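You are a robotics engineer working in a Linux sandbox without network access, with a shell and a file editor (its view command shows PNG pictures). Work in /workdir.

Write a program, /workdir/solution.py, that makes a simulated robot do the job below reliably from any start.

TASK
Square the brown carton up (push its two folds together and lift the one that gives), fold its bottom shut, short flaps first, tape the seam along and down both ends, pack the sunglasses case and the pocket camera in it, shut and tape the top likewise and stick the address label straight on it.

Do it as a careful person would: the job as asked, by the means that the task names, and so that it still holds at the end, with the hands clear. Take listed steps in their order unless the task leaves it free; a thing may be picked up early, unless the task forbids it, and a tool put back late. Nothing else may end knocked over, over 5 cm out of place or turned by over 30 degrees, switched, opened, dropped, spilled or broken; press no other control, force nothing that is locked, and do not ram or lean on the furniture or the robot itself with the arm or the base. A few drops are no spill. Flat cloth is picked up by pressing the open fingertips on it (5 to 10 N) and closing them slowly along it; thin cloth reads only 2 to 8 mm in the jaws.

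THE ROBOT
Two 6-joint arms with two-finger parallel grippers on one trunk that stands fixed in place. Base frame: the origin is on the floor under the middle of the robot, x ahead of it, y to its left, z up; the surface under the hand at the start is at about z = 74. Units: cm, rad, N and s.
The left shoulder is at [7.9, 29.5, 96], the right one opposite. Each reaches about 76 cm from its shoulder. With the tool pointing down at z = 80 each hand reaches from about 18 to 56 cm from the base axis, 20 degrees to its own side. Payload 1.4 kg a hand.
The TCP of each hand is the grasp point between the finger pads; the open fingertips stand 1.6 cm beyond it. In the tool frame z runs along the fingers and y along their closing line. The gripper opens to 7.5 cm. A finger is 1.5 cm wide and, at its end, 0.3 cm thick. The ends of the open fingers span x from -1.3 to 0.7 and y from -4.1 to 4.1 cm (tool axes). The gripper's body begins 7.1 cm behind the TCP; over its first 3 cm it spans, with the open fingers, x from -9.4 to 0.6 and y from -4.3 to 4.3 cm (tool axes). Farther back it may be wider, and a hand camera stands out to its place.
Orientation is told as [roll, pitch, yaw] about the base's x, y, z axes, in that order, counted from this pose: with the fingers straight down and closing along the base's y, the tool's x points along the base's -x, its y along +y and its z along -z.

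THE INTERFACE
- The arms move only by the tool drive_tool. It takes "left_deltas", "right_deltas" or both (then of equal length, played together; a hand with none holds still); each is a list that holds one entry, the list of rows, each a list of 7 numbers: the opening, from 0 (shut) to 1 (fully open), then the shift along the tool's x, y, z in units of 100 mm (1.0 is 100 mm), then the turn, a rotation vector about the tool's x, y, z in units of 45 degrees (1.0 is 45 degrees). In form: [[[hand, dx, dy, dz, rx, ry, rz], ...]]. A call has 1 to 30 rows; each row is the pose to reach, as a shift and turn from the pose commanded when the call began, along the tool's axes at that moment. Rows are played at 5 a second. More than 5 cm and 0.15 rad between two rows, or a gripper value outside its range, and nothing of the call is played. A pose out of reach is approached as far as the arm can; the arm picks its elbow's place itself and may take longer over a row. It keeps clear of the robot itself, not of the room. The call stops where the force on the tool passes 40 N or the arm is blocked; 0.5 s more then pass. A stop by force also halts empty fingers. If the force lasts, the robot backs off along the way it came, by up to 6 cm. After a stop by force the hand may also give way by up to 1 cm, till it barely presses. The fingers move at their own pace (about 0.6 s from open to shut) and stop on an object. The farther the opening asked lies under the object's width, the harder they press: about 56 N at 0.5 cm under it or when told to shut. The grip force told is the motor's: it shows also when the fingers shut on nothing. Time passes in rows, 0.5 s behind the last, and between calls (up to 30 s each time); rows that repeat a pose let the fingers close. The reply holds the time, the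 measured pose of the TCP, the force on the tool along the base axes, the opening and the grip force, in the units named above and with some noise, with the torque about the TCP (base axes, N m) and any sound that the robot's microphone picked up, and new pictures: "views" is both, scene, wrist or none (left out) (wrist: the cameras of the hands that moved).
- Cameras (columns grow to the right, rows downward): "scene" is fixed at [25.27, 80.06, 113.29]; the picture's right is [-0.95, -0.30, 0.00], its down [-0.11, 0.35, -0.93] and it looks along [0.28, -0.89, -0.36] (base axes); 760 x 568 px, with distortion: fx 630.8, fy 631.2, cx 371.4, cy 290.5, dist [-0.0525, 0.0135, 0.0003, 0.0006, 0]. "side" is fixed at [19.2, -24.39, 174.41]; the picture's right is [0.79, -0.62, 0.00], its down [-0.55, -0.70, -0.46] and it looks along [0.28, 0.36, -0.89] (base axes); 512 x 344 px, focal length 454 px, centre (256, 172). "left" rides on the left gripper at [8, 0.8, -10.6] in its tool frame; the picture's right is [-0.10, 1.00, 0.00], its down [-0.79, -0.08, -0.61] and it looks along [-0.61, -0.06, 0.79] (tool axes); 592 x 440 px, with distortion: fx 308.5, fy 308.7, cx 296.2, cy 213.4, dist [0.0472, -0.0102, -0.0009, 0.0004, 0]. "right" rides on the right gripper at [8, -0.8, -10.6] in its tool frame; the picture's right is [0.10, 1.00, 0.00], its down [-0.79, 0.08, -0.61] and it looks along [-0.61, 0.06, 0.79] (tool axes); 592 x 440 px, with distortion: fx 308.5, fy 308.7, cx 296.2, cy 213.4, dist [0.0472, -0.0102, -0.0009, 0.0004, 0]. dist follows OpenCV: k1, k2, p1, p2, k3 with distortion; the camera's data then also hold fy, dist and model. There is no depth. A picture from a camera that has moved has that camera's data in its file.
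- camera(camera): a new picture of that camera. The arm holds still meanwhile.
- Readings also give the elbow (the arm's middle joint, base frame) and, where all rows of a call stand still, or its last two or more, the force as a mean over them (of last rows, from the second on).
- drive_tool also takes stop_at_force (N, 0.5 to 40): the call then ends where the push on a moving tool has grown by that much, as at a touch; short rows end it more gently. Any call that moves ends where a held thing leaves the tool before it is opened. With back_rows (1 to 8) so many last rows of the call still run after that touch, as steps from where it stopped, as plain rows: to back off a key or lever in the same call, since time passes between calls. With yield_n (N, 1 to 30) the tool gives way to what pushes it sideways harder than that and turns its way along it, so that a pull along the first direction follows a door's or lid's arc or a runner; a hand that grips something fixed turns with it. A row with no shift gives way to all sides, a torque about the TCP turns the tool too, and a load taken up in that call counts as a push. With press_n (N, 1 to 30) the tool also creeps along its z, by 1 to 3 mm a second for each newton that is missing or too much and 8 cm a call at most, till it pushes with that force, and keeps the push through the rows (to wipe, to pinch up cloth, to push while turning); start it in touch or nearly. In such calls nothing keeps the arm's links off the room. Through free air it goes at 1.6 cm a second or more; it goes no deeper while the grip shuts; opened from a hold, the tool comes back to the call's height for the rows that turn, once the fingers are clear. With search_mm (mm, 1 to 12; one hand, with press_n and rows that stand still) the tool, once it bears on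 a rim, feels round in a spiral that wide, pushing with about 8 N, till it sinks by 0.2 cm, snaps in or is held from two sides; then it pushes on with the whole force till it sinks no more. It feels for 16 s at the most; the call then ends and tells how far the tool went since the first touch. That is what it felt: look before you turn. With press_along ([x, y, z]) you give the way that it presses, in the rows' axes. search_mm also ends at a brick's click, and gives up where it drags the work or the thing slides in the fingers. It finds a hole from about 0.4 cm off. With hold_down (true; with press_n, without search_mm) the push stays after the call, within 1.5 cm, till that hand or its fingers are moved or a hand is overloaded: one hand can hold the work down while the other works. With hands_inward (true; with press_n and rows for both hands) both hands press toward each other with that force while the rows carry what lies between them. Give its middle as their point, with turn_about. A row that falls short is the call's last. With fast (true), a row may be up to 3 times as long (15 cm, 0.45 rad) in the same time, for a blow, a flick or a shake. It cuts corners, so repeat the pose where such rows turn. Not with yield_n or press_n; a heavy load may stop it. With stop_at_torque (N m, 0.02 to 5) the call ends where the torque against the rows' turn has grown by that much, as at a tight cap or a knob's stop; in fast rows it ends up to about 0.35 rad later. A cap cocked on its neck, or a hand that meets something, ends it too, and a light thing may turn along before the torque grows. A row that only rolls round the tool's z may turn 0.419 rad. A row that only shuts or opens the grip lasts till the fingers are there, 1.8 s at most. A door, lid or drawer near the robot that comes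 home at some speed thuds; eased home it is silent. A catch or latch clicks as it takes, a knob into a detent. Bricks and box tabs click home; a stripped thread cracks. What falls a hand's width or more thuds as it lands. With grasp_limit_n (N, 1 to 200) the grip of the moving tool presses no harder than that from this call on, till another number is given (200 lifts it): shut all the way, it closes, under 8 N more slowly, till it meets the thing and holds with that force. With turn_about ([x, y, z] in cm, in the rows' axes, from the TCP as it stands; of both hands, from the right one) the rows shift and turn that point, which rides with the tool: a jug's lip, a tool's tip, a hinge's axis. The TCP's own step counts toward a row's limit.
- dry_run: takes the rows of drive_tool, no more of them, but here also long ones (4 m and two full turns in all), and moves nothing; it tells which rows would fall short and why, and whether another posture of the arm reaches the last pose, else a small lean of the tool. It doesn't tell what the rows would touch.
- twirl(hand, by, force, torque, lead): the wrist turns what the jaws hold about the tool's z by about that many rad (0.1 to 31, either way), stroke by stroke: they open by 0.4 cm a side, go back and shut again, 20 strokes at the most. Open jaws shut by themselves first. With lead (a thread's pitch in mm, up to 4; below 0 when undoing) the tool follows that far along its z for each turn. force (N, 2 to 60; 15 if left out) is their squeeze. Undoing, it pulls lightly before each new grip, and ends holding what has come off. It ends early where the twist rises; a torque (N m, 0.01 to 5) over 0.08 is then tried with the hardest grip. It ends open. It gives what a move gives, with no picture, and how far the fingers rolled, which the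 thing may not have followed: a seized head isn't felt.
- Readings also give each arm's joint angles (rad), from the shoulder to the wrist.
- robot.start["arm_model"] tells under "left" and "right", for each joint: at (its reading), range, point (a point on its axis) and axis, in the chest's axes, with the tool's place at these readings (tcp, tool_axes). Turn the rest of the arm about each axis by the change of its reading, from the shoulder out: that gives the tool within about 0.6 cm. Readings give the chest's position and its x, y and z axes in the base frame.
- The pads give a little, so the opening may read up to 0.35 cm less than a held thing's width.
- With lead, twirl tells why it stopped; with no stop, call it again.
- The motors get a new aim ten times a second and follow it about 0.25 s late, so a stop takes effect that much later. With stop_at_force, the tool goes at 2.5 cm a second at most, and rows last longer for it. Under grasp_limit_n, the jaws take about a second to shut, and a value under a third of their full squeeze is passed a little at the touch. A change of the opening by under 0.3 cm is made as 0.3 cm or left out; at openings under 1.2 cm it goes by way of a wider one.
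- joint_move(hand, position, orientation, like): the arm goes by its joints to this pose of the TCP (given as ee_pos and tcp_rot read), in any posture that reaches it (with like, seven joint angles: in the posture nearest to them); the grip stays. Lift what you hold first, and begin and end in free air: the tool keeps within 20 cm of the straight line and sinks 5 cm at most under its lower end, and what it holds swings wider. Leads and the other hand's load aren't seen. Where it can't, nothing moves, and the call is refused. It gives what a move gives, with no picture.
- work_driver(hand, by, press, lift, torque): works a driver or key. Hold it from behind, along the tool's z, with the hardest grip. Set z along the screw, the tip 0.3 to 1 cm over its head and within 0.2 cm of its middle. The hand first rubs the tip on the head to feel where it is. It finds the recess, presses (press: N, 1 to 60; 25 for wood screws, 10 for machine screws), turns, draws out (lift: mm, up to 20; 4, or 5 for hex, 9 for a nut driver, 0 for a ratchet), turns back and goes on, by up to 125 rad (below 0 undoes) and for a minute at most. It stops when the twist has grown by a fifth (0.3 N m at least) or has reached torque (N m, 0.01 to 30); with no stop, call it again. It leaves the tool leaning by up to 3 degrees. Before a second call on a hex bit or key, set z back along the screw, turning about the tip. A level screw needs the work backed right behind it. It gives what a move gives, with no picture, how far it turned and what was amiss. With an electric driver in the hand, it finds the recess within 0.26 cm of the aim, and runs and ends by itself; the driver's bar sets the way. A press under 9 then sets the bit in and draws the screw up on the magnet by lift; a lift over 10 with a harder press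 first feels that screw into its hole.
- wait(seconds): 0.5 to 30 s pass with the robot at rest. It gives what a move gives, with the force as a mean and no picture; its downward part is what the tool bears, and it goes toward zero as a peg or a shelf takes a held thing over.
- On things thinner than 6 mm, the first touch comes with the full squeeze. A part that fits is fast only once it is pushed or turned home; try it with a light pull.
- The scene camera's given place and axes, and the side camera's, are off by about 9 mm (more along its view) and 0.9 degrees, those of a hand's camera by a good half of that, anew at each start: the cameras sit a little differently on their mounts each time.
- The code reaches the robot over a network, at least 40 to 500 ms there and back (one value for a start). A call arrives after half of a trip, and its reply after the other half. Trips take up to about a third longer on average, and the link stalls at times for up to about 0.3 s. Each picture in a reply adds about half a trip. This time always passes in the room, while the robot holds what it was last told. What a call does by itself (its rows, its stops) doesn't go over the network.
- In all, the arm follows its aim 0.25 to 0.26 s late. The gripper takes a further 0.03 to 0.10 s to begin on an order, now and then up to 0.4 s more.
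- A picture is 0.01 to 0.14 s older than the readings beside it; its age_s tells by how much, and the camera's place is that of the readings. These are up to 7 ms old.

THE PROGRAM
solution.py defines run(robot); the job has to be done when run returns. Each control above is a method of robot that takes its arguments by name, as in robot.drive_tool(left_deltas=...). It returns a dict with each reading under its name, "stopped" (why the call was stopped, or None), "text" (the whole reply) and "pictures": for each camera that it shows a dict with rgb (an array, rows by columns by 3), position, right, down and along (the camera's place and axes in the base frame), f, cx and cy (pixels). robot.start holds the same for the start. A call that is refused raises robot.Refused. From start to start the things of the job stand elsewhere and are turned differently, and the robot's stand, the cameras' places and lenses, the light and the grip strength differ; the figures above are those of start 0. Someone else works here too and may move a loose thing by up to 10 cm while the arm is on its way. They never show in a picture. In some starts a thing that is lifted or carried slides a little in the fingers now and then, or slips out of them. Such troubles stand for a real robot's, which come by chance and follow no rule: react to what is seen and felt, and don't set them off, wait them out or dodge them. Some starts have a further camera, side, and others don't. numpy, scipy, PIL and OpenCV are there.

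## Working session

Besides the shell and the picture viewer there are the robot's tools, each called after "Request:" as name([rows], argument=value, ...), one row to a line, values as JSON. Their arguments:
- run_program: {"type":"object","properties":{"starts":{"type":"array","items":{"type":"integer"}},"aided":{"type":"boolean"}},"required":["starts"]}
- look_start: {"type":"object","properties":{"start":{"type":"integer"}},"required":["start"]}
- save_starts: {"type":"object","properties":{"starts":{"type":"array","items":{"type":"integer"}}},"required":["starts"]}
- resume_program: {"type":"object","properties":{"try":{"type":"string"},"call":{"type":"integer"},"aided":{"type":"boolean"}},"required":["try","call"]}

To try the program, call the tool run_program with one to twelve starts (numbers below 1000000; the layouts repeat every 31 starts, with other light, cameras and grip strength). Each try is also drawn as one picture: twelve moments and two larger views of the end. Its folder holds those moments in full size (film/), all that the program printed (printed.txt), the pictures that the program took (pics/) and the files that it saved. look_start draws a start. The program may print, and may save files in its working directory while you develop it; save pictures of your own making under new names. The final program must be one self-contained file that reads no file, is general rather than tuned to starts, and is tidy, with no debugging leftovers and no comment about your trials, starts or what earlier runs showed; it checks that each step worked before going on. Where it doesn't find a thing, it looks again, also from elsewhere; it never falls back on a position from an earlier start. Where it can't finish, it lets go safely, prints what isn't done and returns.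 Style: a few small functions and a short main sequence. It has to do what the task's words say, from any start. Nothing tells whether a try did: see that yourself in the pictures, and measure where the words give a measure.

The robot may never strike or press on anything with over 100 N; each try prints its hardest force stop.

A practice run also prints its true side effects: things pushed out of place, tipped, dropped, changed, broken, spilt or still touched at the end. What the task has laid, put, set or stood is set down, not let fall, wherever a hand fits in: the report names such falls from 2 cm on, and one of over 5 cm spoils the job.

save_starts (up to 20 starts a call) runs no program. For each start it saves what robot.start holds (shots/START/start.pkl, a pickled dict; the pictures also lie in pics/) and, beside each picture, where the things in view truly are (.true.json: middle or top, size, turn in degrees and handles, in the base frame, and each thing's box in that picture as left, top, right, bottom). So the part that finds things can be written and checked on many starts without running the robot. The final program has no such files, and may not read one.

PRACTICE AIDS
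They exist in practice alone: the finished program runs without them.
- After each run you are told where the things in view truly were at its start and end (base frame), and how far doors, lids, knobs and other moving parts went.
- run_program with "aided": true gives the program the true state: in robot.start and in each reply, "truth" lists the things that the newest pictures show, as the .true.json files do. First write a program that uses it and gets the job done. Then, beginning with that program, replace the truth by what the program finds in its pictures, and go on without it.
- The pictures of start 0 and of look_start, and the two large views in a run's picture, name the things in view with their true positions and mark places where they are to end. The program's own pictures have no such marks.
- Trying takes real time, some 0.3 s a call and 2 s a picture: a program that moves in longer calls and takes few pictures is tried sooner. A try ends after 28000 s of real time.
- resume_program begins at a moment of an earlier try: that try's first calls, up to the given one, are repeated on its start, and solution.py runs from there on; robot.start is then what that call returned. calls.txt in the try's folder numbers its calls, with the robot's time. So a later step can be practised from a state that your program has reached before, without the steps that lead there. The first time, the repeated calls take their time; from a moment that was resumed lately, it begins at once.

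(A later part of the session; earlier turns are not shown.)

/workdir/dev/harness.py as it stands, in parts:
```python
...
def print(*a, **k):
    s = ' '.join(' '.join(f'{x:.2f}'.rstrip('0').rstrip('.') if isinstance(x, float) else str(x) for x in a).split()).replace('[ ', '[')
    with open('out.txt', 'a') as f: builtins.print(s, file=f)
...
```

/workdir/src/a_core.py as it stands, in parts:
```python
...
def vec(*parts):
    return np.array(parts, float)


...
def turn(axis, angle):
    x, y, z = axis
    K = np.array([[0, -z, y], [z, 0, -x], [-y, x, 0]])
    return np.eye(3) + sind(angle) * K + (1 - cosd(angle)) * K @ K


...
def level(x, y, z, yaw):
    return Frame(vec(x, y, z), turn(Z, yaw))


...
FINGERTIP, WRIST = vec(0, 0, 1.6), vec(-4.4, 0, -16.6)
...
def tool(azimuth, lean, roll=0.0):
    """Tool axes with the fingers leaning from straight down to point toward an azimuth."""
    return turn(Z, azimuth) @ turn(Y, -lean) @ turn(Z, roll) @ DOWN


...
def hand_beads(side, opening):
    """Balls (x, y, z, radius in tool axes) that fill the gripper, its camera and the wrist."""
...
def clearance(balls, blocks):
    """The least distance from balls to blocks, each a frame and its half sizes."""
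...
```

```bash
cd /workdir && cat src/d_taping.py src/e_packing.py
```

```text
# ---------------------------------------------------------------- the tape gun

ROLL, ROLLER, HANDLE, GUN_WEIGHT = vec(4.1, 1.0, 0), vec(14.2, -5.1, 0), vec(-6, -1.7, -0.8), 4.9
ROLLER_RADIUS = 1.15
GUN_AXES = DOWN @ turn(Z, 180)    # in the hand that tapes with it


def handle_grip(gun, lean=None):
    """The grip for taping, or with a lean the one turned the other way round, for shifting the gun."""
    R = gun.R @ (GUN_AXES if lean is None else tool(0, lean))
    return Way(gun.at(*HANDLE) + R @ FINGERTIP, R, 5.5)


def grip_gun(job, grip):
    hand = job.rig.left
    approach(job, {hand: grip.shifted(7 * Z)}, 98)
    hand.move(grip, step=2, hold=1)
    hand.set_jaws(0, grasp_limit_n=200)
    job.note("gun gripped")
    hand.work_with(load=GUN_WEIGHT, load_at=grip.R.T @ (job.gun.at(1.2) - grip.p) + FINGERTIP)
    job.gun = None


def release_gun(job, gun, grip):
    hand = job.rig.left
    hand.settle(grip.jaws(0).shifted(0.8 * Z))
    hand.work_with()
    hand.move(grip.jaws(0), step=1, hold=1)
    hand.set_jaws(5.5)
    hand.move(hand.way.shifted(7 * Z))
    job.gun = gun
    job.note("gun released")
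    withdraw(job, hand)


def parking_place(job):
    """Where the gun lies between uses: turned on its board so that the hand can take it for taping."""
    home = job.gun_home

    def place(angle, nearer):
        R = turn(Z, angle)
        return Frame(home.at(*ROLL - nearer * X) - R @ ROLL, R)
    options = [(angle, nearer) for angle in (-55, -62, -70) for nearer in (6, 9, 12, 3)]
    return place(*easiest(options, lambda *option: job.rig.left.ease([handle_grip(place(*option))], [DECK])))


def shift_gun(job, goal):
    hand, gun = job.rig.left, job.find_gun()
    lean, = easiest([(10,), (20,), (30,), (40,)], lambda lean: hand.ease([handle_grip(gun, lean), handle_grip(goal, lean)]))
    grip_gun(job, handle_grip(gun, lean))
    hand.move(*(handle_grip(place, lean).jaws(0).shifted(1.2 * Z) for place in (gun, goal)), step=2)
    release_gun(job, goal, handle_grip(goal, lean))


def gun_way(box, along, height, slope, push=ZERO):
    """The roller's middle over the seam, with the handle leading at a slope. Heights count from the shut flaps."""
    forward, up = vec(0, -cosd(slope), -sind(slope)), vec(0, -sind(slope), cosd(slope))
    R = box.R @ np.column_stack([forward, up, -X]) @ GUN_AXES
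    return Way(box.at(0, along, height + 0.45), R, 0, box.R @ push)


def roll(hand, box, along, height, slope, push=ZERO):
    """Move the roller, and tell how far along the seam and how high it has got."""
    hand.move(gun_way(box, along, height, slope, push), step=1.2, hold=1, steer=0.5)
    hand.rig.job.note("roll", along, height, slope, box.local(hand.p) - 0.45 * Z)
    return box.local(hand.p)[1:] - (0, 0.45)


def roll_up_wall(hand, box):
    """Start a strip on the near wall and carry it over the edge. Tells where on the top it has got to."""
    wall = -LONG / 2 - BOARD - ROLLER_RADIUS
    hand.move(gun_way(box, 0, 4, 60), gun_way(box, wall - 2.5, 3.5, 80), gun_way(box, wall - 2.5, -4.5, 80), hold=1, steer=0.8)
    for _ in range(2):
        wall, _ = roll(hand, box, wall, -4.5, 80, 4 * Y)
    for height, force in ((-2.5, 4), (-0.8, 3), (2, 0)):
        roll(hand, box, wall, height, 80, force * Y)
    roll(hand, box, wall + 2.2, 2, 77)
    return wall + 2.2


def roll_along_top(hand, box, start, slope):
    """Lay tape from a start until the roller drops over the far edge. Tells where that wall is."""
    _, top = roll(hand, box, start, ROLLER_RADIUS, slope, -6 * Z)
    for along in np.linspace(start, 7, int((7 - start) / 3) + 2)[1:]:
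        _, last = roll(hand, box, along, top, np.interp(along, (start, 7), (slope, 40)), -6 * Z)
    for along in range(8, 16):
        wall, height = roll(hand, box, along, top, 38, -6 * Z)
        if height < last - 0.6 or MOCK and along == 11:
            return wall, last - ROLLER_RADIUS
    raise Trouble("the tape gun did not find the carton's far edge")


def roll_down_and_cut(hand, box, wall, top):
    roll(hand, box, wall + 0.3, top - 1.2, 33)
    for down in (1.5, 3, 4.8):
        wall, _ = roll(hand, box, wall, top - down, 30, -4 * Y)
    hand.rig.heard = ""
    for slope in (40, 48, 54, 60, 66):
        roll(hand, box, wall, top - 4.8, slope, -4 * Y)
        if "snap" in hand.rig.heard:
            break
    hand.move(gun_way(box, wall + 2.5, top - 4, 45), gun_way(box, wall + 2.5, 4, 45), step=2)


def hold_flaps(job, box):
    """Press both long flaps shut at the near end, a finger on each."""
    hand = job.rig.right
    way = Way(box.at(0, -7, 0.45), box.R @ tool(90, 45), 5.6)
    approach(job, {hand: way.shifted(7 * Z)})
    for height, force in ((2.5, 8), (0.7, 13), (0.2, 18)):
        hand.move(way.shifted(height * Z).pushing(-force * Z), step=1.2, hold=1, steer=0.7)
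    job.note("flaps held")


def hold_beside_seam(job, box):
    """Pin the carton to the table, out of the gun's way."""
    hand = job.rig.right
    way = Way(box.at(5.7, 0, 0.45), box.R @ tool(135, 55, -75), 0)
    hand.move(hand.way.pushing(ZERO).shifted(4 * Z), step=2)
    hand.move(way.shifted(4 * Z), hold=1, steer=0.8)
    for force in (6, 16):
        hand.move(way.pushing(-force * Z), step=1.2, hold=1, steer=0.7)
    job.note("held beside")


def tape_seam(job):
    """Tack the flaps shut with half a strip, then lay one strip from wall to wall."""
    rig, hand = job.rig, job.rig.left
    box, gun = job.find_upright(), job.find_gun()
    grip = handle_grip(gun)
    grip_gun(job, grip)
    hand.move(grip.jaws(0).shifted(10 * Z), step=2)
    hand.work_with(GUN_AXES.T @ (ROLLER - HANDLE), hand.load, hand.load_at)
    ready = gun_way(box, 14, 7, 35)
    rig.travel({hand: ready.shifted(box.R @ vec(-8, 0, 0))})
    hold_flaps(job, box)
    hand.move(ready, gun_way(box, -1, 4, 45), hold=1, steer=0.8)
    hand.move(gun_way(box, -1, 2.5, 45), hold=1, steer=0.8)
    job.snap("right", "scene")
    roll_down_and_cut(hand, box, *roll_along_top(hand, box, -1, 45))
    hold_beside_seam(job, box)
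    start = roll_up_wall(hand, box)
    job.snap("right", "scene")
    roll_down_and_cut(hand, box, *roll_along_top(hand, box, start, 75))
    rig.right.move(rig.right.way.pushing(ZERO).shifted(4 * Z), step=2)
    withdraw(job, rig.right)
    hand.move(ready.shifted(box.R @ vec(-8, 0, 0)))
    hand.work_with(FINGERTIP, hand.load, hand.load_at)
    rig.travel({hand: grip.jaws(0).shifted(10 * Z)})
    release_gun(job, gun, grip)


# ---------------------------------------------------------------- packing

TRAY_TOP = TABLE + 1.2
SIZES = {"case": vec(5.2, 14, 3.8), "camera": vec(5.6, 9.6, 3.4)}
GRIP_HEIGHT = {"case": 1.5, "camera": 0.9}    # of the fingertips over the item's underside


def item_grip(job, name, item):
    """The most upright grip across an item that the right arm reaches."""
    def way(flip, lean, sideways):
        R = item.R @ turn(Y, sideways) @ tool(flip, lean)
        return Way(vec(*item.p[:2], TRAY_TOP + GRIP_HEIGHT[name] + abs(sideways) / 25) + abs(sideways) / 50 * R[:, 2], R, WIDE)

    def ease(*option):
        grip = way(*option)
        return job.rig.right.joints(grip.shifted(3 * Z))[1] / 4
    options = itertools.product((90, -90), (0, 10, 20), (0, -10, 10, -20, 20, -30, 30, -40, 40))
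    return way(*easiest(sorted(options, key=lambda option: option[1] + 1.5 * abs(option[2])), ease))


def packing_ways(hand, box, name, side):
    """Down the middle of the carton, across to one long wall with the wrist leaning away from it, and down."""
    floor = box.moved(z=2 * BOARD + GRIP_HEIGHT[name] - HIGH - BOARD)
    wall = SHORT / 2 - BOARD - SIZES[name][0] / 2 - 0.3

    def path(flip):
        def way(x, z, lean):
            return Way(floor.at(x, -1.4, z), box.R @ turn(Y, -lean) @ tool(flip, 0), 0)
        return [above(hand, way(0, 10, 10), TABLE + HIGH + FLAP + 5.5), above(hand, way(0, 10, 0), TABLE + HIGH + FLAP), way(0, 8, 5),
                way(0.8 * side, 5, 6 * side), way(wall * side, 4.6, 13 * side), way(wall * side, 0, 13 * side)]
    return path(*easiest([(90,), (-90,)], lambda flip: hand.ease(path(flip))))


def pack(job, name, side):
    hand, box = job.rig.right, job.find_upright()
    grip = item_grip(job, name, job.find_item(name))
    approach(job, {hand: above(hand, grip, grip.p[2] + 7)}, 98)
    hand.move(grip.shifted(3 * Z), grip, step=2, hold=1)
    hand.set_jaws(0, grasp_limit_n=30)
    job.note("gripped", job.rig.T[{"case": "sunglasses case", "camera": "pocket camera"}[name]]["centre"])
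    job.packed.append(name)
    over, *down, low = packing_ways(hand, box, name, side)
    hand.move(grip.jaws(0).shifted(3 * Z), above(hand, grip.jaws(0), over.p[2] + 1), step=2.5)
    job.rig.travel({hand: over})
    hand.settle(over)
    job.note("over")
    job.snap("right")
    for way in down + [low]:
        hand.move(way, step=1.5, hold=1, steer=0.3)
        job.note("down", job.rig.T[{"case": "sunglasses case", "camera": "pocket camera"}[name]]["centre"])
    hand.set_jaws(SIZES[name][0] + 0.7)
    job.note("released", job.rig.T[{"case": "sunglasses case", "camera": "pocket camera"}[name]]["centre"])
    hand.move(*(way.jaws(None) for way in down[::-1] + [over]), step=2)
    withdraw(job, hand)
```

```bash
cd /workdir && cat dev/harness.py dev/mk dev/mock dev/o dev/x1.py dev/x3.py dev/x4.py dev/x5.py dev/m.py dev/viz.py
```

```text
# ======== dev harness
import builtins, pickle, base64, traceback
np.set_printoptions(precision=1, suppress=True, linewidth=250)
RESUME = None
QUIET = ()
def print(*a, **k):
    s = ' '.join(' '.join(f'{x:.2f}'.rstrip('0').rstrip('.') if isinstance(x, float) else str(x) for x in a).split()).replace('[ ', '[')
    with open('out.txt', 'a') as f: builtins.print(s, file=f)
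def enc(o):
    if isinstance(o, tuple) and hasattr(o, '_fields'): return ('@', type(o).__name__, [enc(x) for x in o])
    if isinstance(o, dict): return {k: enc(v) for k, v in o.items()}
    if isinstance(o, (list, tuple)): return type(o)(enc(x) for x in o)
    return o
def dec(o):
    if isinstance(o, tuple) and len(o) == 3 and isinstance(o[0], str) and o[0] == '@': return globals()[o[1]](*[dec(x) for x in o[2]])
    if isinstance(o, dict): return {k: dec(v) for k, v in o.items()}
    if isinstance(o, (list, tuple)): return type(o)(dec(x) for x in o)
    return o
_call = Rig.call
def call(self, name, **kw):
    r = _call(self, name, **kw); self.n += 1
    self.T.update({t['name']: t for t in r.get('truth') or []}); self.fresh = {t['name'] for t in r.get('truth') or []}
    if r.get('stopped') or 'out of reach' in r['text']: print(f'[{self.n}] STOP', r.get('stopped'), [l[:150] for l in r['text'].split('\n') if 'out of reach' in l])
    if r.get('heard') and r['heard'] != 'rip': print(f'[{self.n}] heard', r['heard'])
    if 'left_ee_pos' in r: self.last = r
    if not MOCK:
        with open('replies.pkl', 'ab') as f: pickle.dump((self.n, {k: v for k, v in r.items() if k != 'pictures'}), f)
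        job = self.job
        with open('state.pkl', 'ab') as f: pickle.dump((self.n, enc(dict(T=self.T, hands=[{k: v for k, v in vars(h).items() if k != 'rig'} for h in self.hands], job={k: v for k, v in vars(job).items() if k not in ('rig', 'pictures')}))), f)
    return r
Rig.call = call; Rig.n = 0; Rig.last = {}; Rig.fresh = (); Rig.T = {}; MOCK = False
def brief(T):
    c = T.get('brown carton'); o = []
    if c: o.append(f"C{c['centre']}y{c['yaw']:.0f}t{c['tilt']}".replace(' ', ''))
    for n, t in sorted(T.items()):
        if 'now' in t and abs(t['now']) > 0.5 and n.split()[2:] not in (['back', 'wall'], ['right', 'wall']): o.append(''.join(w[0] for w in n.split()[2:]) + f"={t['now']:.0f}")
    return ' '.join(o)
def note(self, tag, *a):
    g = self.rig
    if MOCK or tag in QUIET: return
    if tag == 'roll': return print(f'[{g.n}]', *a, gunerr(g), brief(g.T).split()[0], 'RIP' * ('rip' in (g.last.get('heard') or '')))
    print(f'[{g.n}]', tag, *a, *[f"{h.name[0].upper()}{h.p}e{h.way.p - h.p}" + (f'w{h.opening}' if h.way.grip == 0 and h.opening > 0.05 else '') for h in g.hands if not (resting(h) or h.aside)], gunerr(g), brief(g.T), 'RIP' * ('rip' in (g.last.get('heard') or '')))
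def gunerr(g):
    h = g.left
    if norm(h.point) < 10 or 'blue tape gun' not in g.fresh: return ''
    return f"g{np.array(g.T['blue tape gun']['centre']) - (h.p - h.R @ GUN_AXES @ ROLLER)}"
def wall(T, k): return np.array(T['brown carton' + k]['centre'])
class TrueJob:
    note = note
    def __init__(s, robot):
        s.rig = Rig(robot); s.rig.job = s; s.rig.T = {t['name']: t for t in robot.start.get('truth') or []}
        if RESUME:
            s.rig.n, st = pickle.loads(base64.b64decode(RESUME)); st = dec(st); s.rig.T = {**st['T'], **s.rig.T}; vars(s).update(st['job'])
            for h, d in zip(s.rig.hands, st['hands']): vars(h).update(d)
    def thing(s, k, z=TABLE, turn_by=90):
        t = s.rig.T[k]; return level(*t['centre'][:2], z, t['yaw'] + turn_by)
    def survey(s):
        s.rig.travel({h: above(h, h.way, 103) for h in s.rig.hands}); s.rig.travel({h: rest_way(h) for h in s.rig.hands})
        for c in ('left', 'right', 'scene', 'side'): s.rig.call('camera', camera=c)
        s.gun = s.gun_home = s.thing('blue tape gun', 78.1, 0); s.case = s.thing('sunglasses case', 77.1); s.camera = s.thing('pocket camera', 76.9); s.label = s.thing('address label', 82.7)
        s.tray = s.case.moved(4.5, 0, -2.5); s.edge = EDGES[LAYOUT(s)]; s.packed = []
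        s.spot, s.tape_spot = s.free_spot(0), s.free_spot(TAPING_YAW); print('spots', s.spot, s.tape_spot)
    def free_spot(s, yaw):
        x = max(36, s.edge + (8.5 if yaw == 0 else 10.5))
        for y in np.arange(0, 20, 0.5):
            b = level(x, y, TABLE + 0.6, yaw); pts = np.array([[*b.at(i * 7.3, j * 10.3), 0] for i in np.linspace(-1, 1, 7) for j in np.linspace(-1, 1, 9)])
            if clearance(pts, [(s.tray, vec(16.5, 8.5, 0.6))]) > 2.5: break
        return vec(x, y, TABLE)
    def blocks(s):
        B = [(s.tray, vec(16.5, 8.5, 0.6)), (s.label.moved(1.4, 0, -3.8), vec(7.2, 6, 3.8))]
        if 'case' not in s.packed: B.append((s.case, vec(2.6, 7, 1.9)))
        if 'camera' not in s.packed: B.append((s.camera, vec(2.8, 4.8, 1.7)))
        if s.gun is not None: B += [*[(Frame(s.gun.at(4.1, 1), turn(Z, a)), vec(4.9, 2.7, 2.9)) for a in (0, 60, 120)], (s.gun.moved(-9.3, -1.7), vec(6, 1.1, 1.7)), (s.gun.moved(11, -3.5), vec(4.3, 2.8, 2.9))]
        return B
    def find_flat(s):
        T = s.rig.T
        if 'brown carton' in T: return s.thing('brown carton')
        w = T['brown carton back wall']; return level(*w['centre'][:2], TABLE, heading(-np.array(w['axis']))).moved(y=14)
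    def find_gun(s):
        if MOCK: return s.gun
        s.gun = s.thing('blue tape gun', 78.1, 0); return s.gun
    def find_item(s, name):
        if not MOCK: setattr(s, name, s.thing({'case': 'sunglasses case', 'camera': 'pocket camera'}[name], 77))
        return getattr(s, name)
    def snap(s, *names):
        for c in names: s.rig.call('camera', camera=c)
    def find_lying(s):
        if MOCK: return s.carton
        T = s.rig.T; c = (wall(T, '') + wall(T, ' back wall')) / 2
        return level(*c[:2], TABLE, wrap(T['brown carton']['yaw'] + 90, 180))
    def find_upright(s):
        if MOCK: return s.carton
        T = s.rig.T; a, b = wall(T, ' left wall'), wall(T, ' right wall'); c = (a + b) / 2
        return level(*c[:2], c[2] + HIGH / 2, wrap(heading(a - b) - 90, 180))
EDGES = dict(enumerate([29.3, 24, 22, 24, 29.3, 26, 28, 30, 35, 28, 34.3, 29.3, 28.3, 30, 29.3, 24, 27, 29, 29.5, 22, 26, 29.8, 18, 30.5, 23, 23, 24, 26, 26, 17.5, 30]))
def LAYOUT(job):
    c = job.case.p[:2]; return int(np.argmin([norm(c - k) for k in CASES]))
def run(robot):
    job = TrueJob(robot)
    try: experiment(job)
    except Exception: print(traceback.format_exc()[-700:])
def step(job, f, *a):
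    f(job, *a); job.note('== ' + f.__name__)
CASES = [[64.2, -14.2], [37.5, -25.2], [41.4, -30.4], [43.6, -20.8], [47.9, -11.4], [48.9, -18.1], [39.1, -29.9], [50.4, -27.0], [49.9, -12.2], [58.1, -26.8], [56.9, -15.1], [55.7, -19.3], [44.8, -17.8], [47.8, -21.8], [50.3, -18.1], [49.8, -32.9], [36.1, -36.8], [41.4, -28.2], [45.6, -34.1], [42.2, -23.8], [47.6, -28.4], [54.8, -18.7], [41.8, -22.9], [56.6, -16.9], [49.4, -22.3], [52.4, -28.2], [39.4, -20.2], [38.5, -19.0], [37.7, -19.9], [37.4, -23.5], [55.3, -28.4]]
#!/usr/bin/env python3
# mk exp.py [run_prefix call]  -> solution.py (dev build)
import sys,glob,pickle,base64
s=''.join(open(f).read() for f in sorted(glob.glob('/workdir/src/*.py')))+open('/workdir/dev/harness.py').read()
if len(sys.argv)>2:
    f=open(sorted(glob.glob(f'/workdir/runs/{sys.argv[2]}*'))[-1]+'/state.pkl','rb')
    while True:
        st=pickle.load(f)
        if st[0]==int(sys.argv[3]): break
    s=s.replace('RESUME = None','RESUME = '+repr(base64.b64encode(pickle.dumps(st)).decode()))
open('/workdir/solution.py','w').write(s+open('/workdir/dev/'+sys.argv[1]).read())
#!/usr/bin/env python3
# mock [layouts]: plays solution.py on an ideal robot; reports the worst reach margin and gaps per step
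import sys,os,pickle,builtins,glob,json,inspect
import numpy as np
sys.path.insert(0,'/workdir/dev'); import col
os.makedirs('/workdir/tmp/dry',exist_ok=True); os.chdir('/workdir/tmp/dry')
M={}; exec(compile(open('/workdir/solution.py').read(),'sol','exec'),M); M['MOCK']=True; M['RESUME']=None; M['print']=lambda *a,**k: print(*a) if 'Traceback' in str(a[0]) or 'File' in str(a[0]) else None
Z=M['Z']; vec=M['vec']; Frame=M['Frame']
class Mock:
    def __init__(s,n):
        s.start=pickle.load(open(f'/workdir/shots/{n}/start.pkl','rb')); S=col.scene(n); T=S['T']
        if 'blue tape gun' not in T:
            p=S['c']+S['Q']@[0,10,0]; T['blue tape gun']={'name':'blue tape gun','centre':[S['c'][0]+3,p[1]+abs(S['Q'][1,0])*12+11,78.1],'yaw':0}
        s.start['truth']=list(T.values()); s.r={k:v for k,v in s.start.items() if k!='truth'}; s.worst={}; s.S=S; s.calls=0; s.rows=0
        s.c={h:(np.array(s.r[h+'_ee_pos']),col.rpy2R(s.r[h+'_tcp_rot']),7.5) for h in col.HANDS}
    def low(s,kind,v,lim):
        if v<lim:
            st=[f for f in inspect.stack(0) if f.filename=='sol' and 'job' in f.frame.f_locals and f.function not in('call','approach','withdraw','step','run','experiment')]
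            k=(st[0].function if st else '-',kind); 
            if v<s.worst.get(k,(99,))[0]: s.worst[k]=(round(float(v),1),st[0].lineno if st else 0)
    def drive_tool(s,**kw):
        s.calls+=1; job=inspect.stack(0)[2].frame.f_locals['self'].job; rig=job.rig
        rows={h:kw[h+'_deltas'][0] for h in col.HANDS if h+'_deltas' in kw}; c0=dict(s.c); n=len(next(iter(rows.values()))); s.rows+=n+3
        for i in range(n):
            for h,rr in rows.items():
                p0,R0,_=c0[h]; s.c[h]=(p0+R0@np.array(rr[i][1:4])*10,R0@M['matrix'](np.array(rr[i][4:])*np.pi/4),round(rr[i][0]*7.5))
            if i%2 and i<n-1: continue
            A={}
            for h,H in zip(col.HANDS,rig.hands):
                A[h],m=col.arm(h,*s.c[h])
                if h in rows:
                    s.low(h[0]+'.reach',M['arm_joints'](H.side,*s.c[h][:2])[1],3)
                    if not H.way.push.any():
                        B=A[h]
                        if h=='left' and np.linalg.norm(H.point)>10: B=np.vstack([B,col.put(col.GUN,s.c[h][0]+s.c[h][1]@H.point,s.c[h][1]@M['GUN_AXES'])]); A[h]=B
                        B=B[np.linalg.norm(B[:,:3]-s.c[h][0],axis=1)>3+s.c[h][2]/3]
                        if hasattr(job,'tray'): s.low(h[0]+'.things',M['clearance'](B,job.blocks()),0)
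                        N=B[np.linalg.norm(B[:,:3]-s.c[h][0],axis=1)<26]
                        s.low(h[0]+'.table',(B[:,2]-B[:,3]).min()-74,0.5); s.low(h[0]+'.deck',M['clearance'](N,[M['DECK']]),0.5)
                        s.low(h[0]+'.leaflet',M['clearance'](N,[(Frame(vec(max(62,s.S['c'][0]+17)+6.3,s.S['c'][1]-7,87),M['turn'](M['Y'],25)),vec(0.3,24,15))]),0.5)
            if len(rows)==2 or not any(H.way.push.any() for H in rig.hands) or 1:
                if not all(H.way.push.any() for H in rig.hands): s.low('arms',col.gap(A['left'],A['right']),1)
        for h,H in zip(col.HANDS,rig.hands):
            s.r[h+'_ee_pos']=list(H.way.p-H.way.R@H.point); s.r[h+'_tcp_rot']=list(col.R2rpy(H.way.R)); s.r[h+'_gripper_width']=H.way.grip
        s.r.update(stopped=None,text='',pictures={}); return dict(s.r)
    def wait(s,**kw): return dict(s.r,stopped=None,text='')
    def camera(s,camera): return dict(stopped=None,text='',pictures={camera:None})
_of=M['open_fold']
def of(job,flat,h,f):
    return _of(job,flat,h,f)
W={}
def one(n):
    m=Mock(n); M['run'](m); return n,m.worst,m.calls,m.rows
import multiprocessing as mp
for n,w,calls,rows in mp.Pool(os.cpu_count()).map(one,[int(a) for a in sys.argv[1:]] or range(31)):
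    for k,v in w.items(): W.setdefault(k,[]).append((v[0],n,v[1]))
print('calls',calls,'seconds',rows/5)
for k,v in W.items(): v.sort(); print(*k,len(v),' '.join(f'{n}:{x}@{l}' for x,n,l in v[:5]))
#!/bin/bash
d=$(ls -d /workdir/runs/* | tail -1); echo $d; cat $d/out.txt
def experiment(job):
    job.survey()
    step(job, square_up); step(job, stand_up, FLAP); step(job, fold_short_flaps); step(job, turn_for_taping); step(job, fold_long_flaps)
def experiment(job):
    if MOCK:
        job.survey(); job.carton = level(*job.tape_spot[:2], 91.1, TAPING_YAW); step(job, shift_gun, parking_place(job))
    step(job, tape_seam); job.snap('left', 'right', 'scene')
def experiment(job):
    if MOCK:
        job.survey(); job.carton = level(*job.tape_spot[:2], 91.1, TAPING_YAW); job.gun = parking_place(job); turn_back(job)
    step(job, lay_on_side); step(job, stand_up, 0.5); job.snap('left', 'right', 'scene')
def experiment(job):
    if MOCK:
        job.survey(); job.carton = level(*job.spot[:2], 84.45, 0); job.gun = parking_place(job)
    step(job, bend_short_flap, -1, 0, -62); step(job, pack, 'case', -1); step(job, pack, 'camera', 1); step(job, bend_short_flap, -1, -32, 20)
    step(job, fold_short_flaps); step(job, turn_for_taping); step(job, fold_long_flaps); job.snap('left', 'right', 'scene')
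import sys,glob; sys.path.insert(0,'/workdir/dev'); import col, numpy as np
_M={}; exec(''.join(open(f).read() for f in sorted(glob.glob('/workdir/src/*.py'))),_M); globals().update({k:v for k,v in _M.items() if k[0]!='_'})
np.set_printoptions(precision=1, suppress=True, linewidth=250)
def margin(side,p,R): return arm_joints(side,p-R@FINGERTIP,R)
import json,pickle,numpy as np,cv2
from lib0 import *
def loadpic(path):
    c=json.load(open(path.replace('.png','.json'))); c['rgb']=cv2.imread(path)[:,:,::-1].copy(); return c
def proj(c,P):
    P=np.asarray(P,float); d=P-np.array(c['position'])
    z=d@np.array(c['along']); x=d@np.array(c['right'])/z; y=d@np.array(c['down'])/z
    k=c.get('dist',[0]*5); r2=x*x+y*y; f=1+k[0]*r2+k[1]*r2*r2
    xd=x*f+2*k[2]*x*y+k[3]*(r2+2*x*x); yd=y*f+k[2]*(r2+2*y*y)+2*k[3]*x*y
    return np.stack([c['f']*xd+c['cx'],c.get('fy',c['f'])*yd+c['cy']],-1)
def ortho(c,o,u,v,ur,vr,s=30):
    U,V=np.meshgrid(np.arange(ur[0]*s,ur[1]*s)/s,np.arange(vr[0]*s,vr[1]*s)/s)
    px=proj(c,np.array(o)+U[...,None]*np.array(u)+V[...,None]*np.array(v)).astype(np.float32)
    im=cv2.remap(c['rgb'],px[...,0],px[...,1],cv2.INTER_CUBIC)
    return im
def grid(im,ur,vr,s=30,d=2):
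    o=im.copy()
    for a in range(int(np.ceil(ur[0]/d))*d,ur[1],d):
        cv2.line(o,(int((a-ur[0])*s),0),(int((a-ur[0])*s),im.shape[0]),(255,0,0) if a==0 else (0,255,255),1)
    for a in range(int(np.ceil(vr[0]/d))*d,vr[1],d):
        cv2.line(o,(0,int((a-vr[0])*s)),(im.shape[1],int((a-vr[0])*s)),(255,0,0) if a==0 else (0,255,255),1)
    im=cv2.addWeighted(im,0.7,o,0.3,0)
    for a in range(int(np.ceil(ur[0]/d))*d,ur[1],d): cv2.putText(im,str(a),(int((a-ur[0])*s),12),0,0.4,(255,255,0),1)
    for a in range(int(np.ceil(vr[0]/d))*d,vr[1],d): cv2.putText(im,str(a),(0,int((a-vr[0])*s)),0,0.4,(255,255,0),1)
    return im
def gam(im,g=0.6): return (255*(im/255.)**g).astype(np.uint8)
def save(name,im): cv2.imwrite(name,im[:,:,::-1])
```

View /workdir/start0/pics/000_scene.png

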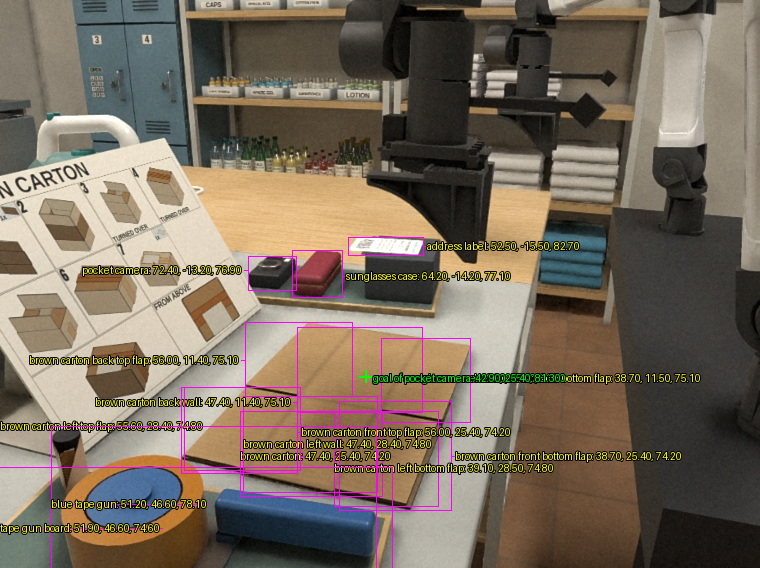

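```bash
cd /workdir && ls runs/048_start15 runs/048_start15/pics && cat runs/048_start15/out.txt | cut -c1-220 | head -70; nproc
```

```text
runs/048_start15:
calls.txt
film
film.png
out.txt
pics
printed.txt
replies.pkl
solution.py
state.pkl

runs/048_start15/pics:
303_right.json
303_right.png
324_right.json
324_right.png
408_left.json
408_left.png
409_right.json
409_right.png
410_scene.json
410_scene.png
[234] pinched right 28 R[33.5 -11. 88.3]e[0.1 -0.1 0.3]w2.67 C[42.8,-1.1,79.3]y-93t90 bbf=90 btf=1 fbf=90 ftf=-1 lbf=90 lw=90 rbf=90 rtf=-2
[235] bent R[33.4 -14.4 85.7]e[-0. 0.3 0.7]w0.3 C[44.5,-2.9,89.2]y-102t88 bbf=90 btf=1 fbf=90 ftf=-1 lbf=90 lw=90 rbf=90 rtf=-6
[240] == bend_short_flap C[42.8,-6.3,79.2]y-98t90 bbf=90 btf=1 fbf=90 ftf=-1 lbf=90 lw=90 rbf=90 rtf=-1
[244] gripped [49.6, -32.8, 77.1] R[50. -32.9 76.7]e[-0.2 -0. 0. ]w5.24 C[42.8,-6.3,79.2]y-98t90 bbf=90 btf=1 fbf=90 ftf=-1 lbf=90 lw=90 rbf=90 rtf=-1
[249] over R[35.4 -6.6 96.6]e[0.1 -0.1 0. ]w5.24 C[42.8,-6.3,79.2]y-98t90 bbf=90 btf=1 fbf=90 ftf=-1 lbf=90 lw=90 rbf=90 rtf=-1
[251] down [35.4, -7.2, 92.0] R[35.6 -6.8 91.6]e[-0.2 0.2 -0.5]w5.24 C[42.8,-6.3,79.2]y-98t90 bbf=90 btf=1 fbf=90 ftf=-1 lbf=90 lw=90 rbf=90 rtf=-1
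[252] down [35.4, -7.6, 84.7] R[35.6 -6.9 84.3]e[-0.2 0.3 -0.3]w5.24 C[42.8,-6.3,79.2]y-98t90 bbf=90 btf=1 fbf=90 ftf=-1 lbf=90 lw=90 rbf=90 rtf=-1
[253] down [34.8, -7.2, 81.7] R[34.8 -6.7 81.3]e[-0.2 0.1 -0.3]w5.24 C[42.8,-6.3,79.2]y-98t90 bbf=90 btf=1 fbf=90 ftf=-1 lbf=90 lw=90 rbf=90 rtf=-1
[254] down [32.3, -6.9, 81.4] R[32.2 -6.3 80.8]e[-0.4 0.1 -0.2]w5.24 C[42.8,-6.3,79.2]y-98t90 bbf=90 btf=1 fbf=90 ftf=-1 lbf=90 lw=90 rbf=90 rtf=-1
[255] down [32.1, -7.5, 78.8] R[32. -6.7 78. ]e[-0.3 0.5 -2. ]w5.24 C[42.8,-6.3,79.2]y-98t90 bbf=90 btf=1 fbf=90 ftf=-2 lbf=90 lw=90 rbf=90 rtf=1
[256] released [31.9, -7.4, 76.6] R[32.4 -6.5 77.8]e[-0.6 0.3 -1.8] C[42.7,-6.2,79.2]y-98t90 bbf=90 btf=-1 fbf=90 ftf=-3 lbf=90 lw=90 rbf=90 rtf=3
[259] == pack C[42.6,-6.2,79.2]y-98t90 bbf=90 btf=-1 fbf=90 ftf=-1 lbf=90 lw=90 rbf=90 rtf=1
[263] gripped [41.6, -30.7, 76.9] R[41.9 -30.9 76.1]e[-0.1 0.1 -0. ]w5.75 C[42.6,-6.2,79.2]y-98t90 bbf=90 btf=-1 fbf=90 ftf=-1 lbf=90 lw=90 rbf=90 rtf=1
[268] over R[35.4 -6.4 96.5]e[-0.1 -0.1 0.1]w5.72 C[42.6,-6.2,79.2]y-98t90 bbf=90 btf=-1 fbf=90 ftf=-1 lbf=90 lw=90 rbf=90 rtf=1
[270] down [35.2, -6.9, 92.1] R[35.4 -6.6 91.4]e[-0.1 0.2 -0.3]w5.72 C[42.6,-6.2,79.2]y-98t90 bbf=90 btf=-1 fbf=90 ftf=-1 lbf=90 lw=90 rbf=90 rtf=1
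[271] down [35.2, -7.3, 84.1] R[35.3 -6.7 83.5]e[-0. 0.2 -0.1]w5.72 C[42.6,-6.2,79.2]y-98t90 bbf=90 btf=-1 fbf=90 ftf=-1 lbf=90 lw=90 rbf=90 rtf=1
[272] down [35.8, -7.1, 81.2] R[36. -6.6 80.5]e[0. 0. -0.1]w5.72 C[42.6,-6.2,79.2]y-98t90 bbf=90 btf=-1 fbf=90 ftf=-1 lbf=90 lw=90 rbf=90 rtf=1
[273] down [38.0, -7.4, 80.5] R[38.4 -7. 80.1]e[0.4 0. -0.1]w5.72 C[42.9,-6.3,79.2]y-100t90 bbf=90 btf=-1 fbf=90 ftf=-1 lbf=90 lw=90 rbf=90 rtf=1
[274] down [38.4, -8.7, 78.2] R[38.8 -8.1 77.5]e[0. 1.1 -2.1]w5.72 C[43.1,-6.3,79.2]y-101t90 bbf=90 btf=-1 fbf=90 ftf=-1 lbf=90 lw=90 rbf=90 rtf=2
[275] released [38.9, -9.0, 76.4] R[38.9 -8.2 77.3]e[-0.1 1.2 -1.9] C[43.5,-6.5,79.2]y-103t90 bbf=90 btf=-1 fbf=90 ftf=-2 lbf=90 lw=90 rbf=90 rtf=3
[278] == pack C[43.5,-6.5,79.2]y-103t90 bbf=90 btf=-1 fbf=90 ftf=-2 lbf=90 lw=90 rbf=90 rtf=1
[282] pinched right 28 R[32.3 -15.9 88.1]e[0.1 0.1 0.4]w1.54 C[43.5,-6.4,79.2]y-103t90 bbf=90 btf=-1 fbf=90 ftf=-2 lbf=90 lw=90 rbf=90 rtf=1
[283] bent R[32.7 -14.3 88.9]e[0.4 1.6 -0.4] C[43.5,-6.4,79.2]y-103t90 bbf=90 btf=-1 fbf=90 ftf=-2 lbf=90 lw=90 rbf=90 rtf=13
[288] == bend_short_flap C[44.0,-5.3,79.2]y-105t90 bbf=90 btf=-1 fbf=90 ftf=-2 lbf=90 lw=90 rbf=90 rtf=7
[292] pinched right 28 R[38. 6.4 88.9]e[-0.1 -0.7 -0.2]w2.43 C[44.0,-5.3,79.2]y-105t90 bbf=90 btf=-1 fbf=90 ftf=-2 lbf=90 ltf=7 lw=90 rbf=90 rtf=7
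[293] bent R[37.3 2.9 86.8]e[-0.2 -0.1 -0.4]w0.3 C[43.6,-6.2,79.2]y-107t89 bbf=90 btf=-1 fbf=90 ftf=-2 lbf=90 ltf=61 lw=90 rbf=90 rtf=7
[302] pinched left 28 L[32.4 -12.3 88.4]e[0.2 0.1 0.2]w2.38 C[43.5,-6.1,79.2]y-107t90 bbf=90 btf=-1 fbf=90 ftf=-1 lbf=90 ltf=29 lw=90 rbf=90 rtf=7
[303] bent L[33.2 -9.3 86.3]e[0.2 0. 0.1]w0.3 C[43.3,-5.8,79.3]y-106t90 bbf=90 btf=-1 fbf=90 ftf=-1 lbf=90 ltf=29 lw=90 rbf=90 rtf=60
[311] short 20 L[38.3 3.6 89.6]e[0.5 1. -0. ] R[34.2 -11.4 89.7]e[0. -0.7 -0.1] C[43.4,-5.7,79.2]y-105t90 bbf=90 btf=-1 fbf=90 ftf=-1 lbf=90 ltf=29 lw=90 rbf=90 rtf=29
[312] short 40 L[37.8 2.3 88.7]e[0.5 0.6 0.1] R[34.5 -10.2 88.6]e[0.2 -0.3 0.3] C[43.4,-5.7,79.2]y-105t90 bbf=90 btf=-1 fbf=90 ftf=-1 lbf=90 ltf=40 lw=90 rbf=90 rtf=36
[313] short 60 L[37.6 1.3 87.5]e[0.5 0.5 -0.1] R[34.8 -9. 87.4]e[0.1 -0.3 -0. ] C[43.4,-5.7,79.2]y-105t90 bbf=90 btf=-1 fbf=90 ftf=-1 lbf=90 ltf=56 lw=90 rbf=90 rtf=54
[314] short 80 L[37.5 0.8 85.6]e[0.4 0.5 0.1] R[35. -8.3 85.8]e[0.1 -0.5 -0.1] C[43.4,-5.7,79.2]y-105t90 bbf=90 btf=-1 fbf=90 ftf=-1 lbf=90 ltf=78 lw=90 rbf=90 rtf=77
[315] short 100 L[38. 1.3 83.4]e[-0.1 -0. 0.6] R[35.4 -8.8 83.8]e[-0.2 0.1 0.2] C[43.4,-5.7,79.2]y-105t90 bbf=90 btf=-1 fbf=90 ftf=-1 lbf=90 ltf=104 lw=90 rbf=90 rtf=104
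[316] short 115 L[38.4 1.9 82.3]e[-0.5 -0.4 0.5] R[35.2 -9.3 82.4]e[-0.1 0.3 0.3] C[43.4,-5.7,79.2]y-105t90 bbf=90 btf=-1 fbf=90 ftf=-1 lbf=90 ltf=119 lw=90 rbf=90 rtf=125
[317] short 130 L[38.3 2.5 80.9]e[-0.3 -0.6 0.7] R[34.9 -9.8 81.6]e[0. 0.3 0.1] C[43.4,-5.7,79.2]y-105t90 bbf=90 btf=-1 fbf=90 ftf=-1 lbf=90 ltf=138 lw=90 rbf=90 rtf=138
[318] short 140 L[38.5 2.5 80.8]e[-0.3 0. 0.2] R[35. -9.6 81.2]e[-0.2 -0.4 -0.2] C[43.4,-5.7,79.2]y-105t90 bbf=90 btf=-1 fbf=90 ftf=-1 lbf=90 ltf=138 lw=90 rbf=90 rtf=138
[319] pressed L[38.5 2.5 80.6]e[-0.3 -0. 0.4] R[34.9 -9.7 81.1]e[-0.1 -0.3 -0.1] C[43.4,-5.7,79.2]y-105t90 bbf=90 btf=-1 fbf=90 ftf=-1 lbf=90 ltf=138 lw=90 rbf=90 rtf=138
[324] == fold_short_flaps C[43.4,-5.8,79.2]y-105t90 bbf=90 btf=-1 fbf=90 ftf=-1 lbf=90 ltf=81 lw=90 rbf=90 rtf=81
[333] == turn_for_taping C[41.2,-4.4,79.2]y-133t90 bbf=90 btf=-1 fbf=90 ftf=-1 lbf=90 ltf=81 lw=90 rbf=90 rtf=81
[336] long 5 L[31.4 4.8 91. ]e[-0.6 0.6 -0.9] R[40.6 -4.2 89.9]e[0.6 -0.1 0.3] C[41.2,-4.4,79.2]y-133t90 bbf=90 btf=8 fbf=90 ftf=6 lbf=90 ltf=81 lw=90 rbf=90 rtf=81
[337] long 20 L[32.4 3.9 90.7]e[-0.5 0.5 -0.7] R[40. -3.5 89.7]e[0.1 0.2 0.3] C[41.2,-4.4,79.2]y-133t90 bbf=90 btf=20 fbf=90 ftf=16 lbf=90 ltf=81 lw=90 rbf=90 rtf=81
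[338] long 35 L[33.2 3.3 90.3]e[-0.3 0.1 -0.9] R[40.1 -3.2 89.6]e[-1.1 0.9 -0.2] C[41.9,-4.6,79.2]y-133t90 bbf=90 btf=23 fbf=90 ftf=21 lbf=90 ltf=82 lw=90 rbf=90 rtf=82
[339] long 50 L[34.5 2.7 89.8]e[-0.2 0.5 -1.2] R[40.6 -3.4 89.5]e[-2.9 1.3 -1. ] C[42.7,-5.0,79.2]y-133t90 bbf=90 btf=28 fbf=90 ftf=26 lbf=90 ltf=84 lw=90 rbf=90 rtf=83
[340] long 65 L[34.7 2. 86.4]e[1. 1.3 1. ] R[36.4 -1.9 88.1]e[-0.1 -0.3 -0.7] C[39.5,-5.2,79.2]y-144t90 bbf=90 btf=73 fbf=90 ftf=52 lbf=90 ltf=89 lw=90 rbf=90 rtf=88
[341] long 80 L[37. 3.9 84.7]e[-0.4 -0.6 1.3] R[36. -1.8 87.4]e[-0.7 -0.5 -1.4] C[39.5,-5.2,79.2]y-144t90 bbf=90 btf=90 fbf=90 ftf=60 lbf=90 ltf=90 lw=90 rbf=90 rtf=90
[342] long 90 L[37.8 3.3 84.5]e[-1. -0.1 0.5] R[35.8 -2. 86.8]e[-0.5 -0.2 -1.7] C[39.5,-5.2,79.2]y-144t90 bbf=90 btf=90 fbf=90 ftf=67 lbf=90 ltf=90 lw=90 rbf=90 rtf=90
[343] pressed L[37.3 3. 84.4]e[-0.6 0.2 0.4] R[35.1 -2.5 85.5]e[0.1 0.4 -0.7] C[39.5,-5.2,79.2]y-144t90 bbf=90 btf=90 fbf=90 ftf=82 lbf=90 ltf=90 lw=90 rbf=90 rtf=90
[348] == fold_long_flaps C[39.4,-5.2,79.2]y-144t90 bbf=90 btf=51 fbf=90 ftf=43 lbf=90 ltf=87 lw=90 rbf=90 rtf=87
2
```

```bash
cd /workdir && cat dev/col.py | head -62 && cat > dev/t7.py <<'EOF'
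from m import *
# clearance of the hand in the open carton (inner 14 x 20, 17.1 high) vs in-plane lean, offset, side lean
def balls(p,R,op): 
    b=hand_beads(-1,op); return np.column_stack([(b[:,:3]-FINGERTIP)@R.T+p,b[:,3]])
W=lambda x,y,hx,hy:(level(x,y,8.2,0),vec(hx,hy,8.55))
ends=[W(0,10.17,7,.17),W(0,-10.17,7,.17)]; sides=[W(7.17,0,.17,10),W(-7.17,0,.17,10)]
for lean in (0,-5,-10,-13,-16,-20,-25):
    r=[(round(min(clearance(balls(vec(0,y,z),tool(90,lean),5.6),ends) for z in (1.2,2,3)),2),y) for y in np.arange(-6,2,0.25)]
    print(lean,max(r))
for sl in (0,6,10,13,16,20):
    print('side',sl,[(x,round(min(clearance(balls(vec(x,-2.5,z),turn(Y,-sl)@tool(90,-14),6.2),sides) for z in (1.2,3,4.6)),1)) for x in (2.5,3,3.5)])
EOF
cd dev && python3 t7.py
```

```text
import numpy as np, json, glob, pickle
exec(open('/workdir/dev/lib0.py').read().split('class Rig')[0])
SG = {'left': 1, 'right': -1}
LO = np.array([-2.583, -1.536, 0.035, -1.536, 0.035, -2.059]); HI = np.array([3.019, 2.059, 3.054, 1.536, 3.107, 2.059])
def ik(h, p, R):
    s = SG[h]; W = p + R @ [-4.4, 0, -16.6] - [6, 30 * s, 96]
    az = np.arctan2(W[1], W[0]); M = rodr(Z, -az) @ R @ R0
    pit = np.arctan2(M[0, 2], M[2, 2]); b = -np.arcsin(np.clip(M[1, 2], -1, 1)); c = np.arctan2(M[1, 0], M[1, 1])
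    r = np.hypot(W[0], W[1]) - 2 + 7.4 * np.sin(pit); z = W[2] + 7.4 * np.cos(pit)
    cb = (r * r + z * z - 26.4 ** 2 - 25.23 ** 2) / (2 * 26.4 * 25.23); e = np.arccos(np.clip(cb, -1, 1))
    q2 = np.arctan2(r, z) - np.arctan2(25.23 * np.sin(e), 26.4 + 25.23 * np.cos(e)); q3 = e + 0.2402
    q = np.array([-s * az, q2, q3, pit + np.pi - q2 - q3, s * b + np.pi / 2, s * c])
    m = min(np.minimum(q - LO, HI - q).min(), (51.63 - np.hypot(r, z)) / 10)
    return q, m
def seg(a, b, r, n):
    return np.c_[np.linspace(a, b, n), np.full(n, r)]
def hand(s, w):
    o = [seg([-4.45, 0, -10], [-4.45, 0, -19], 3.0, 4), seg([1, 0.8 * s, -10], [8, 0.8 * s, -11], 0.8, 5), [[8.4, 0.8 * s, -11.2, 1.8]]]
    for y in (-1, 1):
        yy = y * max(3.0, 1.3 + w / 2)
        o += [seg([-8, yy, -7], [-0.8, yy, -7], 1.7, 4), seg([-0.35, y * (w / 2 + 0.15), 1.1], [-0.5, y * (w / 2 + 0.7), -5], 0.7, 6), seg([-0.9, y * (w / 2 + 0.2), 0.8], [-8.4, y * (w / 2 + 0.7), -5.4], 0.7, 8)]
    return np.vstack(o + [seg([-8, 0, -7], [-0.8, 0, -7], 1.7, 4)])
def put(S, p, R): return np.c_[S[:, :3] @ R.T + p, S[:, 3]]
_H = {}
def arm(h, p, R, w=0.0):
    s = SG[h]; q, m = ik(h, p, R); A = rodr(Z, -s * q[0]); o = np.array([6, 30 * s, 96.])
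    d = lambda a: A @ [np.sin(a), 0, np.cos(a)]
    sh = o + 2 * A[:, 0]; el = sh + 26.4 * d(q[1]); j4 = el + 25.23 * d(q[1] + q[2] - 0.2402); pit = q[1] + q[2] + q[3]; W = j4 + 7.4 * d(pit)
    k = j4 - 22 * d(q[1] + q[2])
    if (s, w) not in _H: _H[s, w] = hand(s, w)
    return np.vstack([put(_H[s, w], p, R), seg(sh, el, 3.8, 7), seg(k, j4, 3.3, 8), seg(W + 4 * d(pit - np.pi / 2), W + 8 * d(pit - np.pi / 2), 3.2, 2), [[*(j4 + 4 * d(pit - np.pi / 2) + 2 * d(pit)), 3.0]]]), m
GUN = np.vstack([seg([0, 0, -1.5], [0, 0, 1.5], 1.3, 3), seg([-1, 1.8, -1.7], [-1, 1.8, 1.7], 1.1, 3), seg([-2, 0.5, -2.2], [-6, 2, -2.2], 1.0, 3), seg([-18.5, 3.4, 0], [-28.3, 3.4, 0], 1.8, 6), [[-10.1, 6.1, 0, 2.9]]] +
                [[[-10.1 + 3.7 * np.cos(a), 6.1 + 3.7 * np.sin(a), w, 1.7]] for a in np.arange(0, 6.28, 0.6) for w in (-1.3, 1.3)])
def gap(A, B):
    return (np.linalg.norm(A[:, None, :3] - B[None, :, :3], axis=2) - A[:, None, 3] - B[None, :, 3]).min()
def box_gap(A, c, Q, half):
    d = np.abs((A[:, :3] - c) @ Q) - half
    return (np.linalg.norm(np.maximum(d, 0), axis=1) + np.minimum(d.max(1), 0) - A[:, 3]).min()
def gun_frame(t, beta):
    t = unit(t); b = np.radians(beta); u = -np.cos(b) * t - np.sin(b) * Z; v = -np.sin(b) * t + np.cos(b) * Z
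    return np.column_stack([u, v, np.cross(u, v)])
def gun_tool(alpha, ug=-7.0, deep=0.8):
    R = rot(Y, -alpha) @ R0
    return np.array([ug - 14.2, 3.4, 0.0]) + deep * R[:, 2], R @ rot(Z, 180)
def layout(n):
    T = {}
    for f in glob.glob(f'/workdir/shots/{n}/pics/*.true.json'):
        for t in json.load(open(f))['things']: T[t['name']] = t
    return T
def scene(n):
    T = layout(n)
    if 'brown carton' in T: c = np.array(T['brown carton']['centre']); yaw = T['brown carton']['yaw'] + 90
    else:
        w = T['brown carton back wall']; yaw = np.degrees(np.arctan2(-w['axis'][1], -w['axis'][0])); c = np.array(w['centre']) + rot(Z, yaw) @ [0, 14, 0]
    c[2] = 0; Q = rot(Z, yaw); P = lambda k: np.array([*T[k]['centre'][:2], 0.])
    A = rot(Z, T['sunglasses case']['yaw'] + 90); a = A[:, 0]
    B = {'tray': (P('sunglasses case') + 3.5 * a + 74.6 * Z, A, np.array([16.5, 8.5, 0.6])), 'case': (P('sunglasses case') + 77.1 * Z, A, np.array([2.6, 7, 1.9])),
         'cam': (P('pocket camera') + 76.9 * Z, A, np.array([2.8, 4.8, 1.7])), 'feeder': (P('address label') + 1.2 * a + 79 * Z, A, np.array([7.2, 6, 3.8]))}
    return dict(c=c, Q=Q, yaw=yaw, B=B, T=T)
0 (np.float64(0.1), np.float64(0.5))
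-5 (np.float64(0.36), np.float64(-0.5))
-10 (np.float64(0.65), np.float64(-1.5))
-13 (np.float64(0.8), np.float64(-2.0))
-16 (np.float64(0.67), np.float64(-2.75))
-20 (np.float64(0.64), np.float64(-4.0))
-25 (np.float64(0.25), np.float64(-5.75))
side 0 [(2.5, np.float64(-1.3)), (3, np.float64(-1.3)), (3.5, np.float64(-0.8))]
side 6 [(2.5, np.float64(-0.6)), (3, np.float64(-1.1)), (3.5, np.float64(-1.6))]
side 10 [(2.5, np.float64(-0.1)), (3, np.float64(-0.6)), (3.5, np.float64(-1.1))]
side 13 [(2.5, np.float64(0.3)), (3, np.float64(-0.2)), (3.5, np.float64(-0.7))]
side 16 [(2.5, np.float64(0.7)), (3, np.float64(0.2)), (3.5, np.float64(-0.3))]
side 20 [(2.5, np.float64(0.8)), (3, np.float64(0.7)), (3.5, np.float64(0.2))]
```

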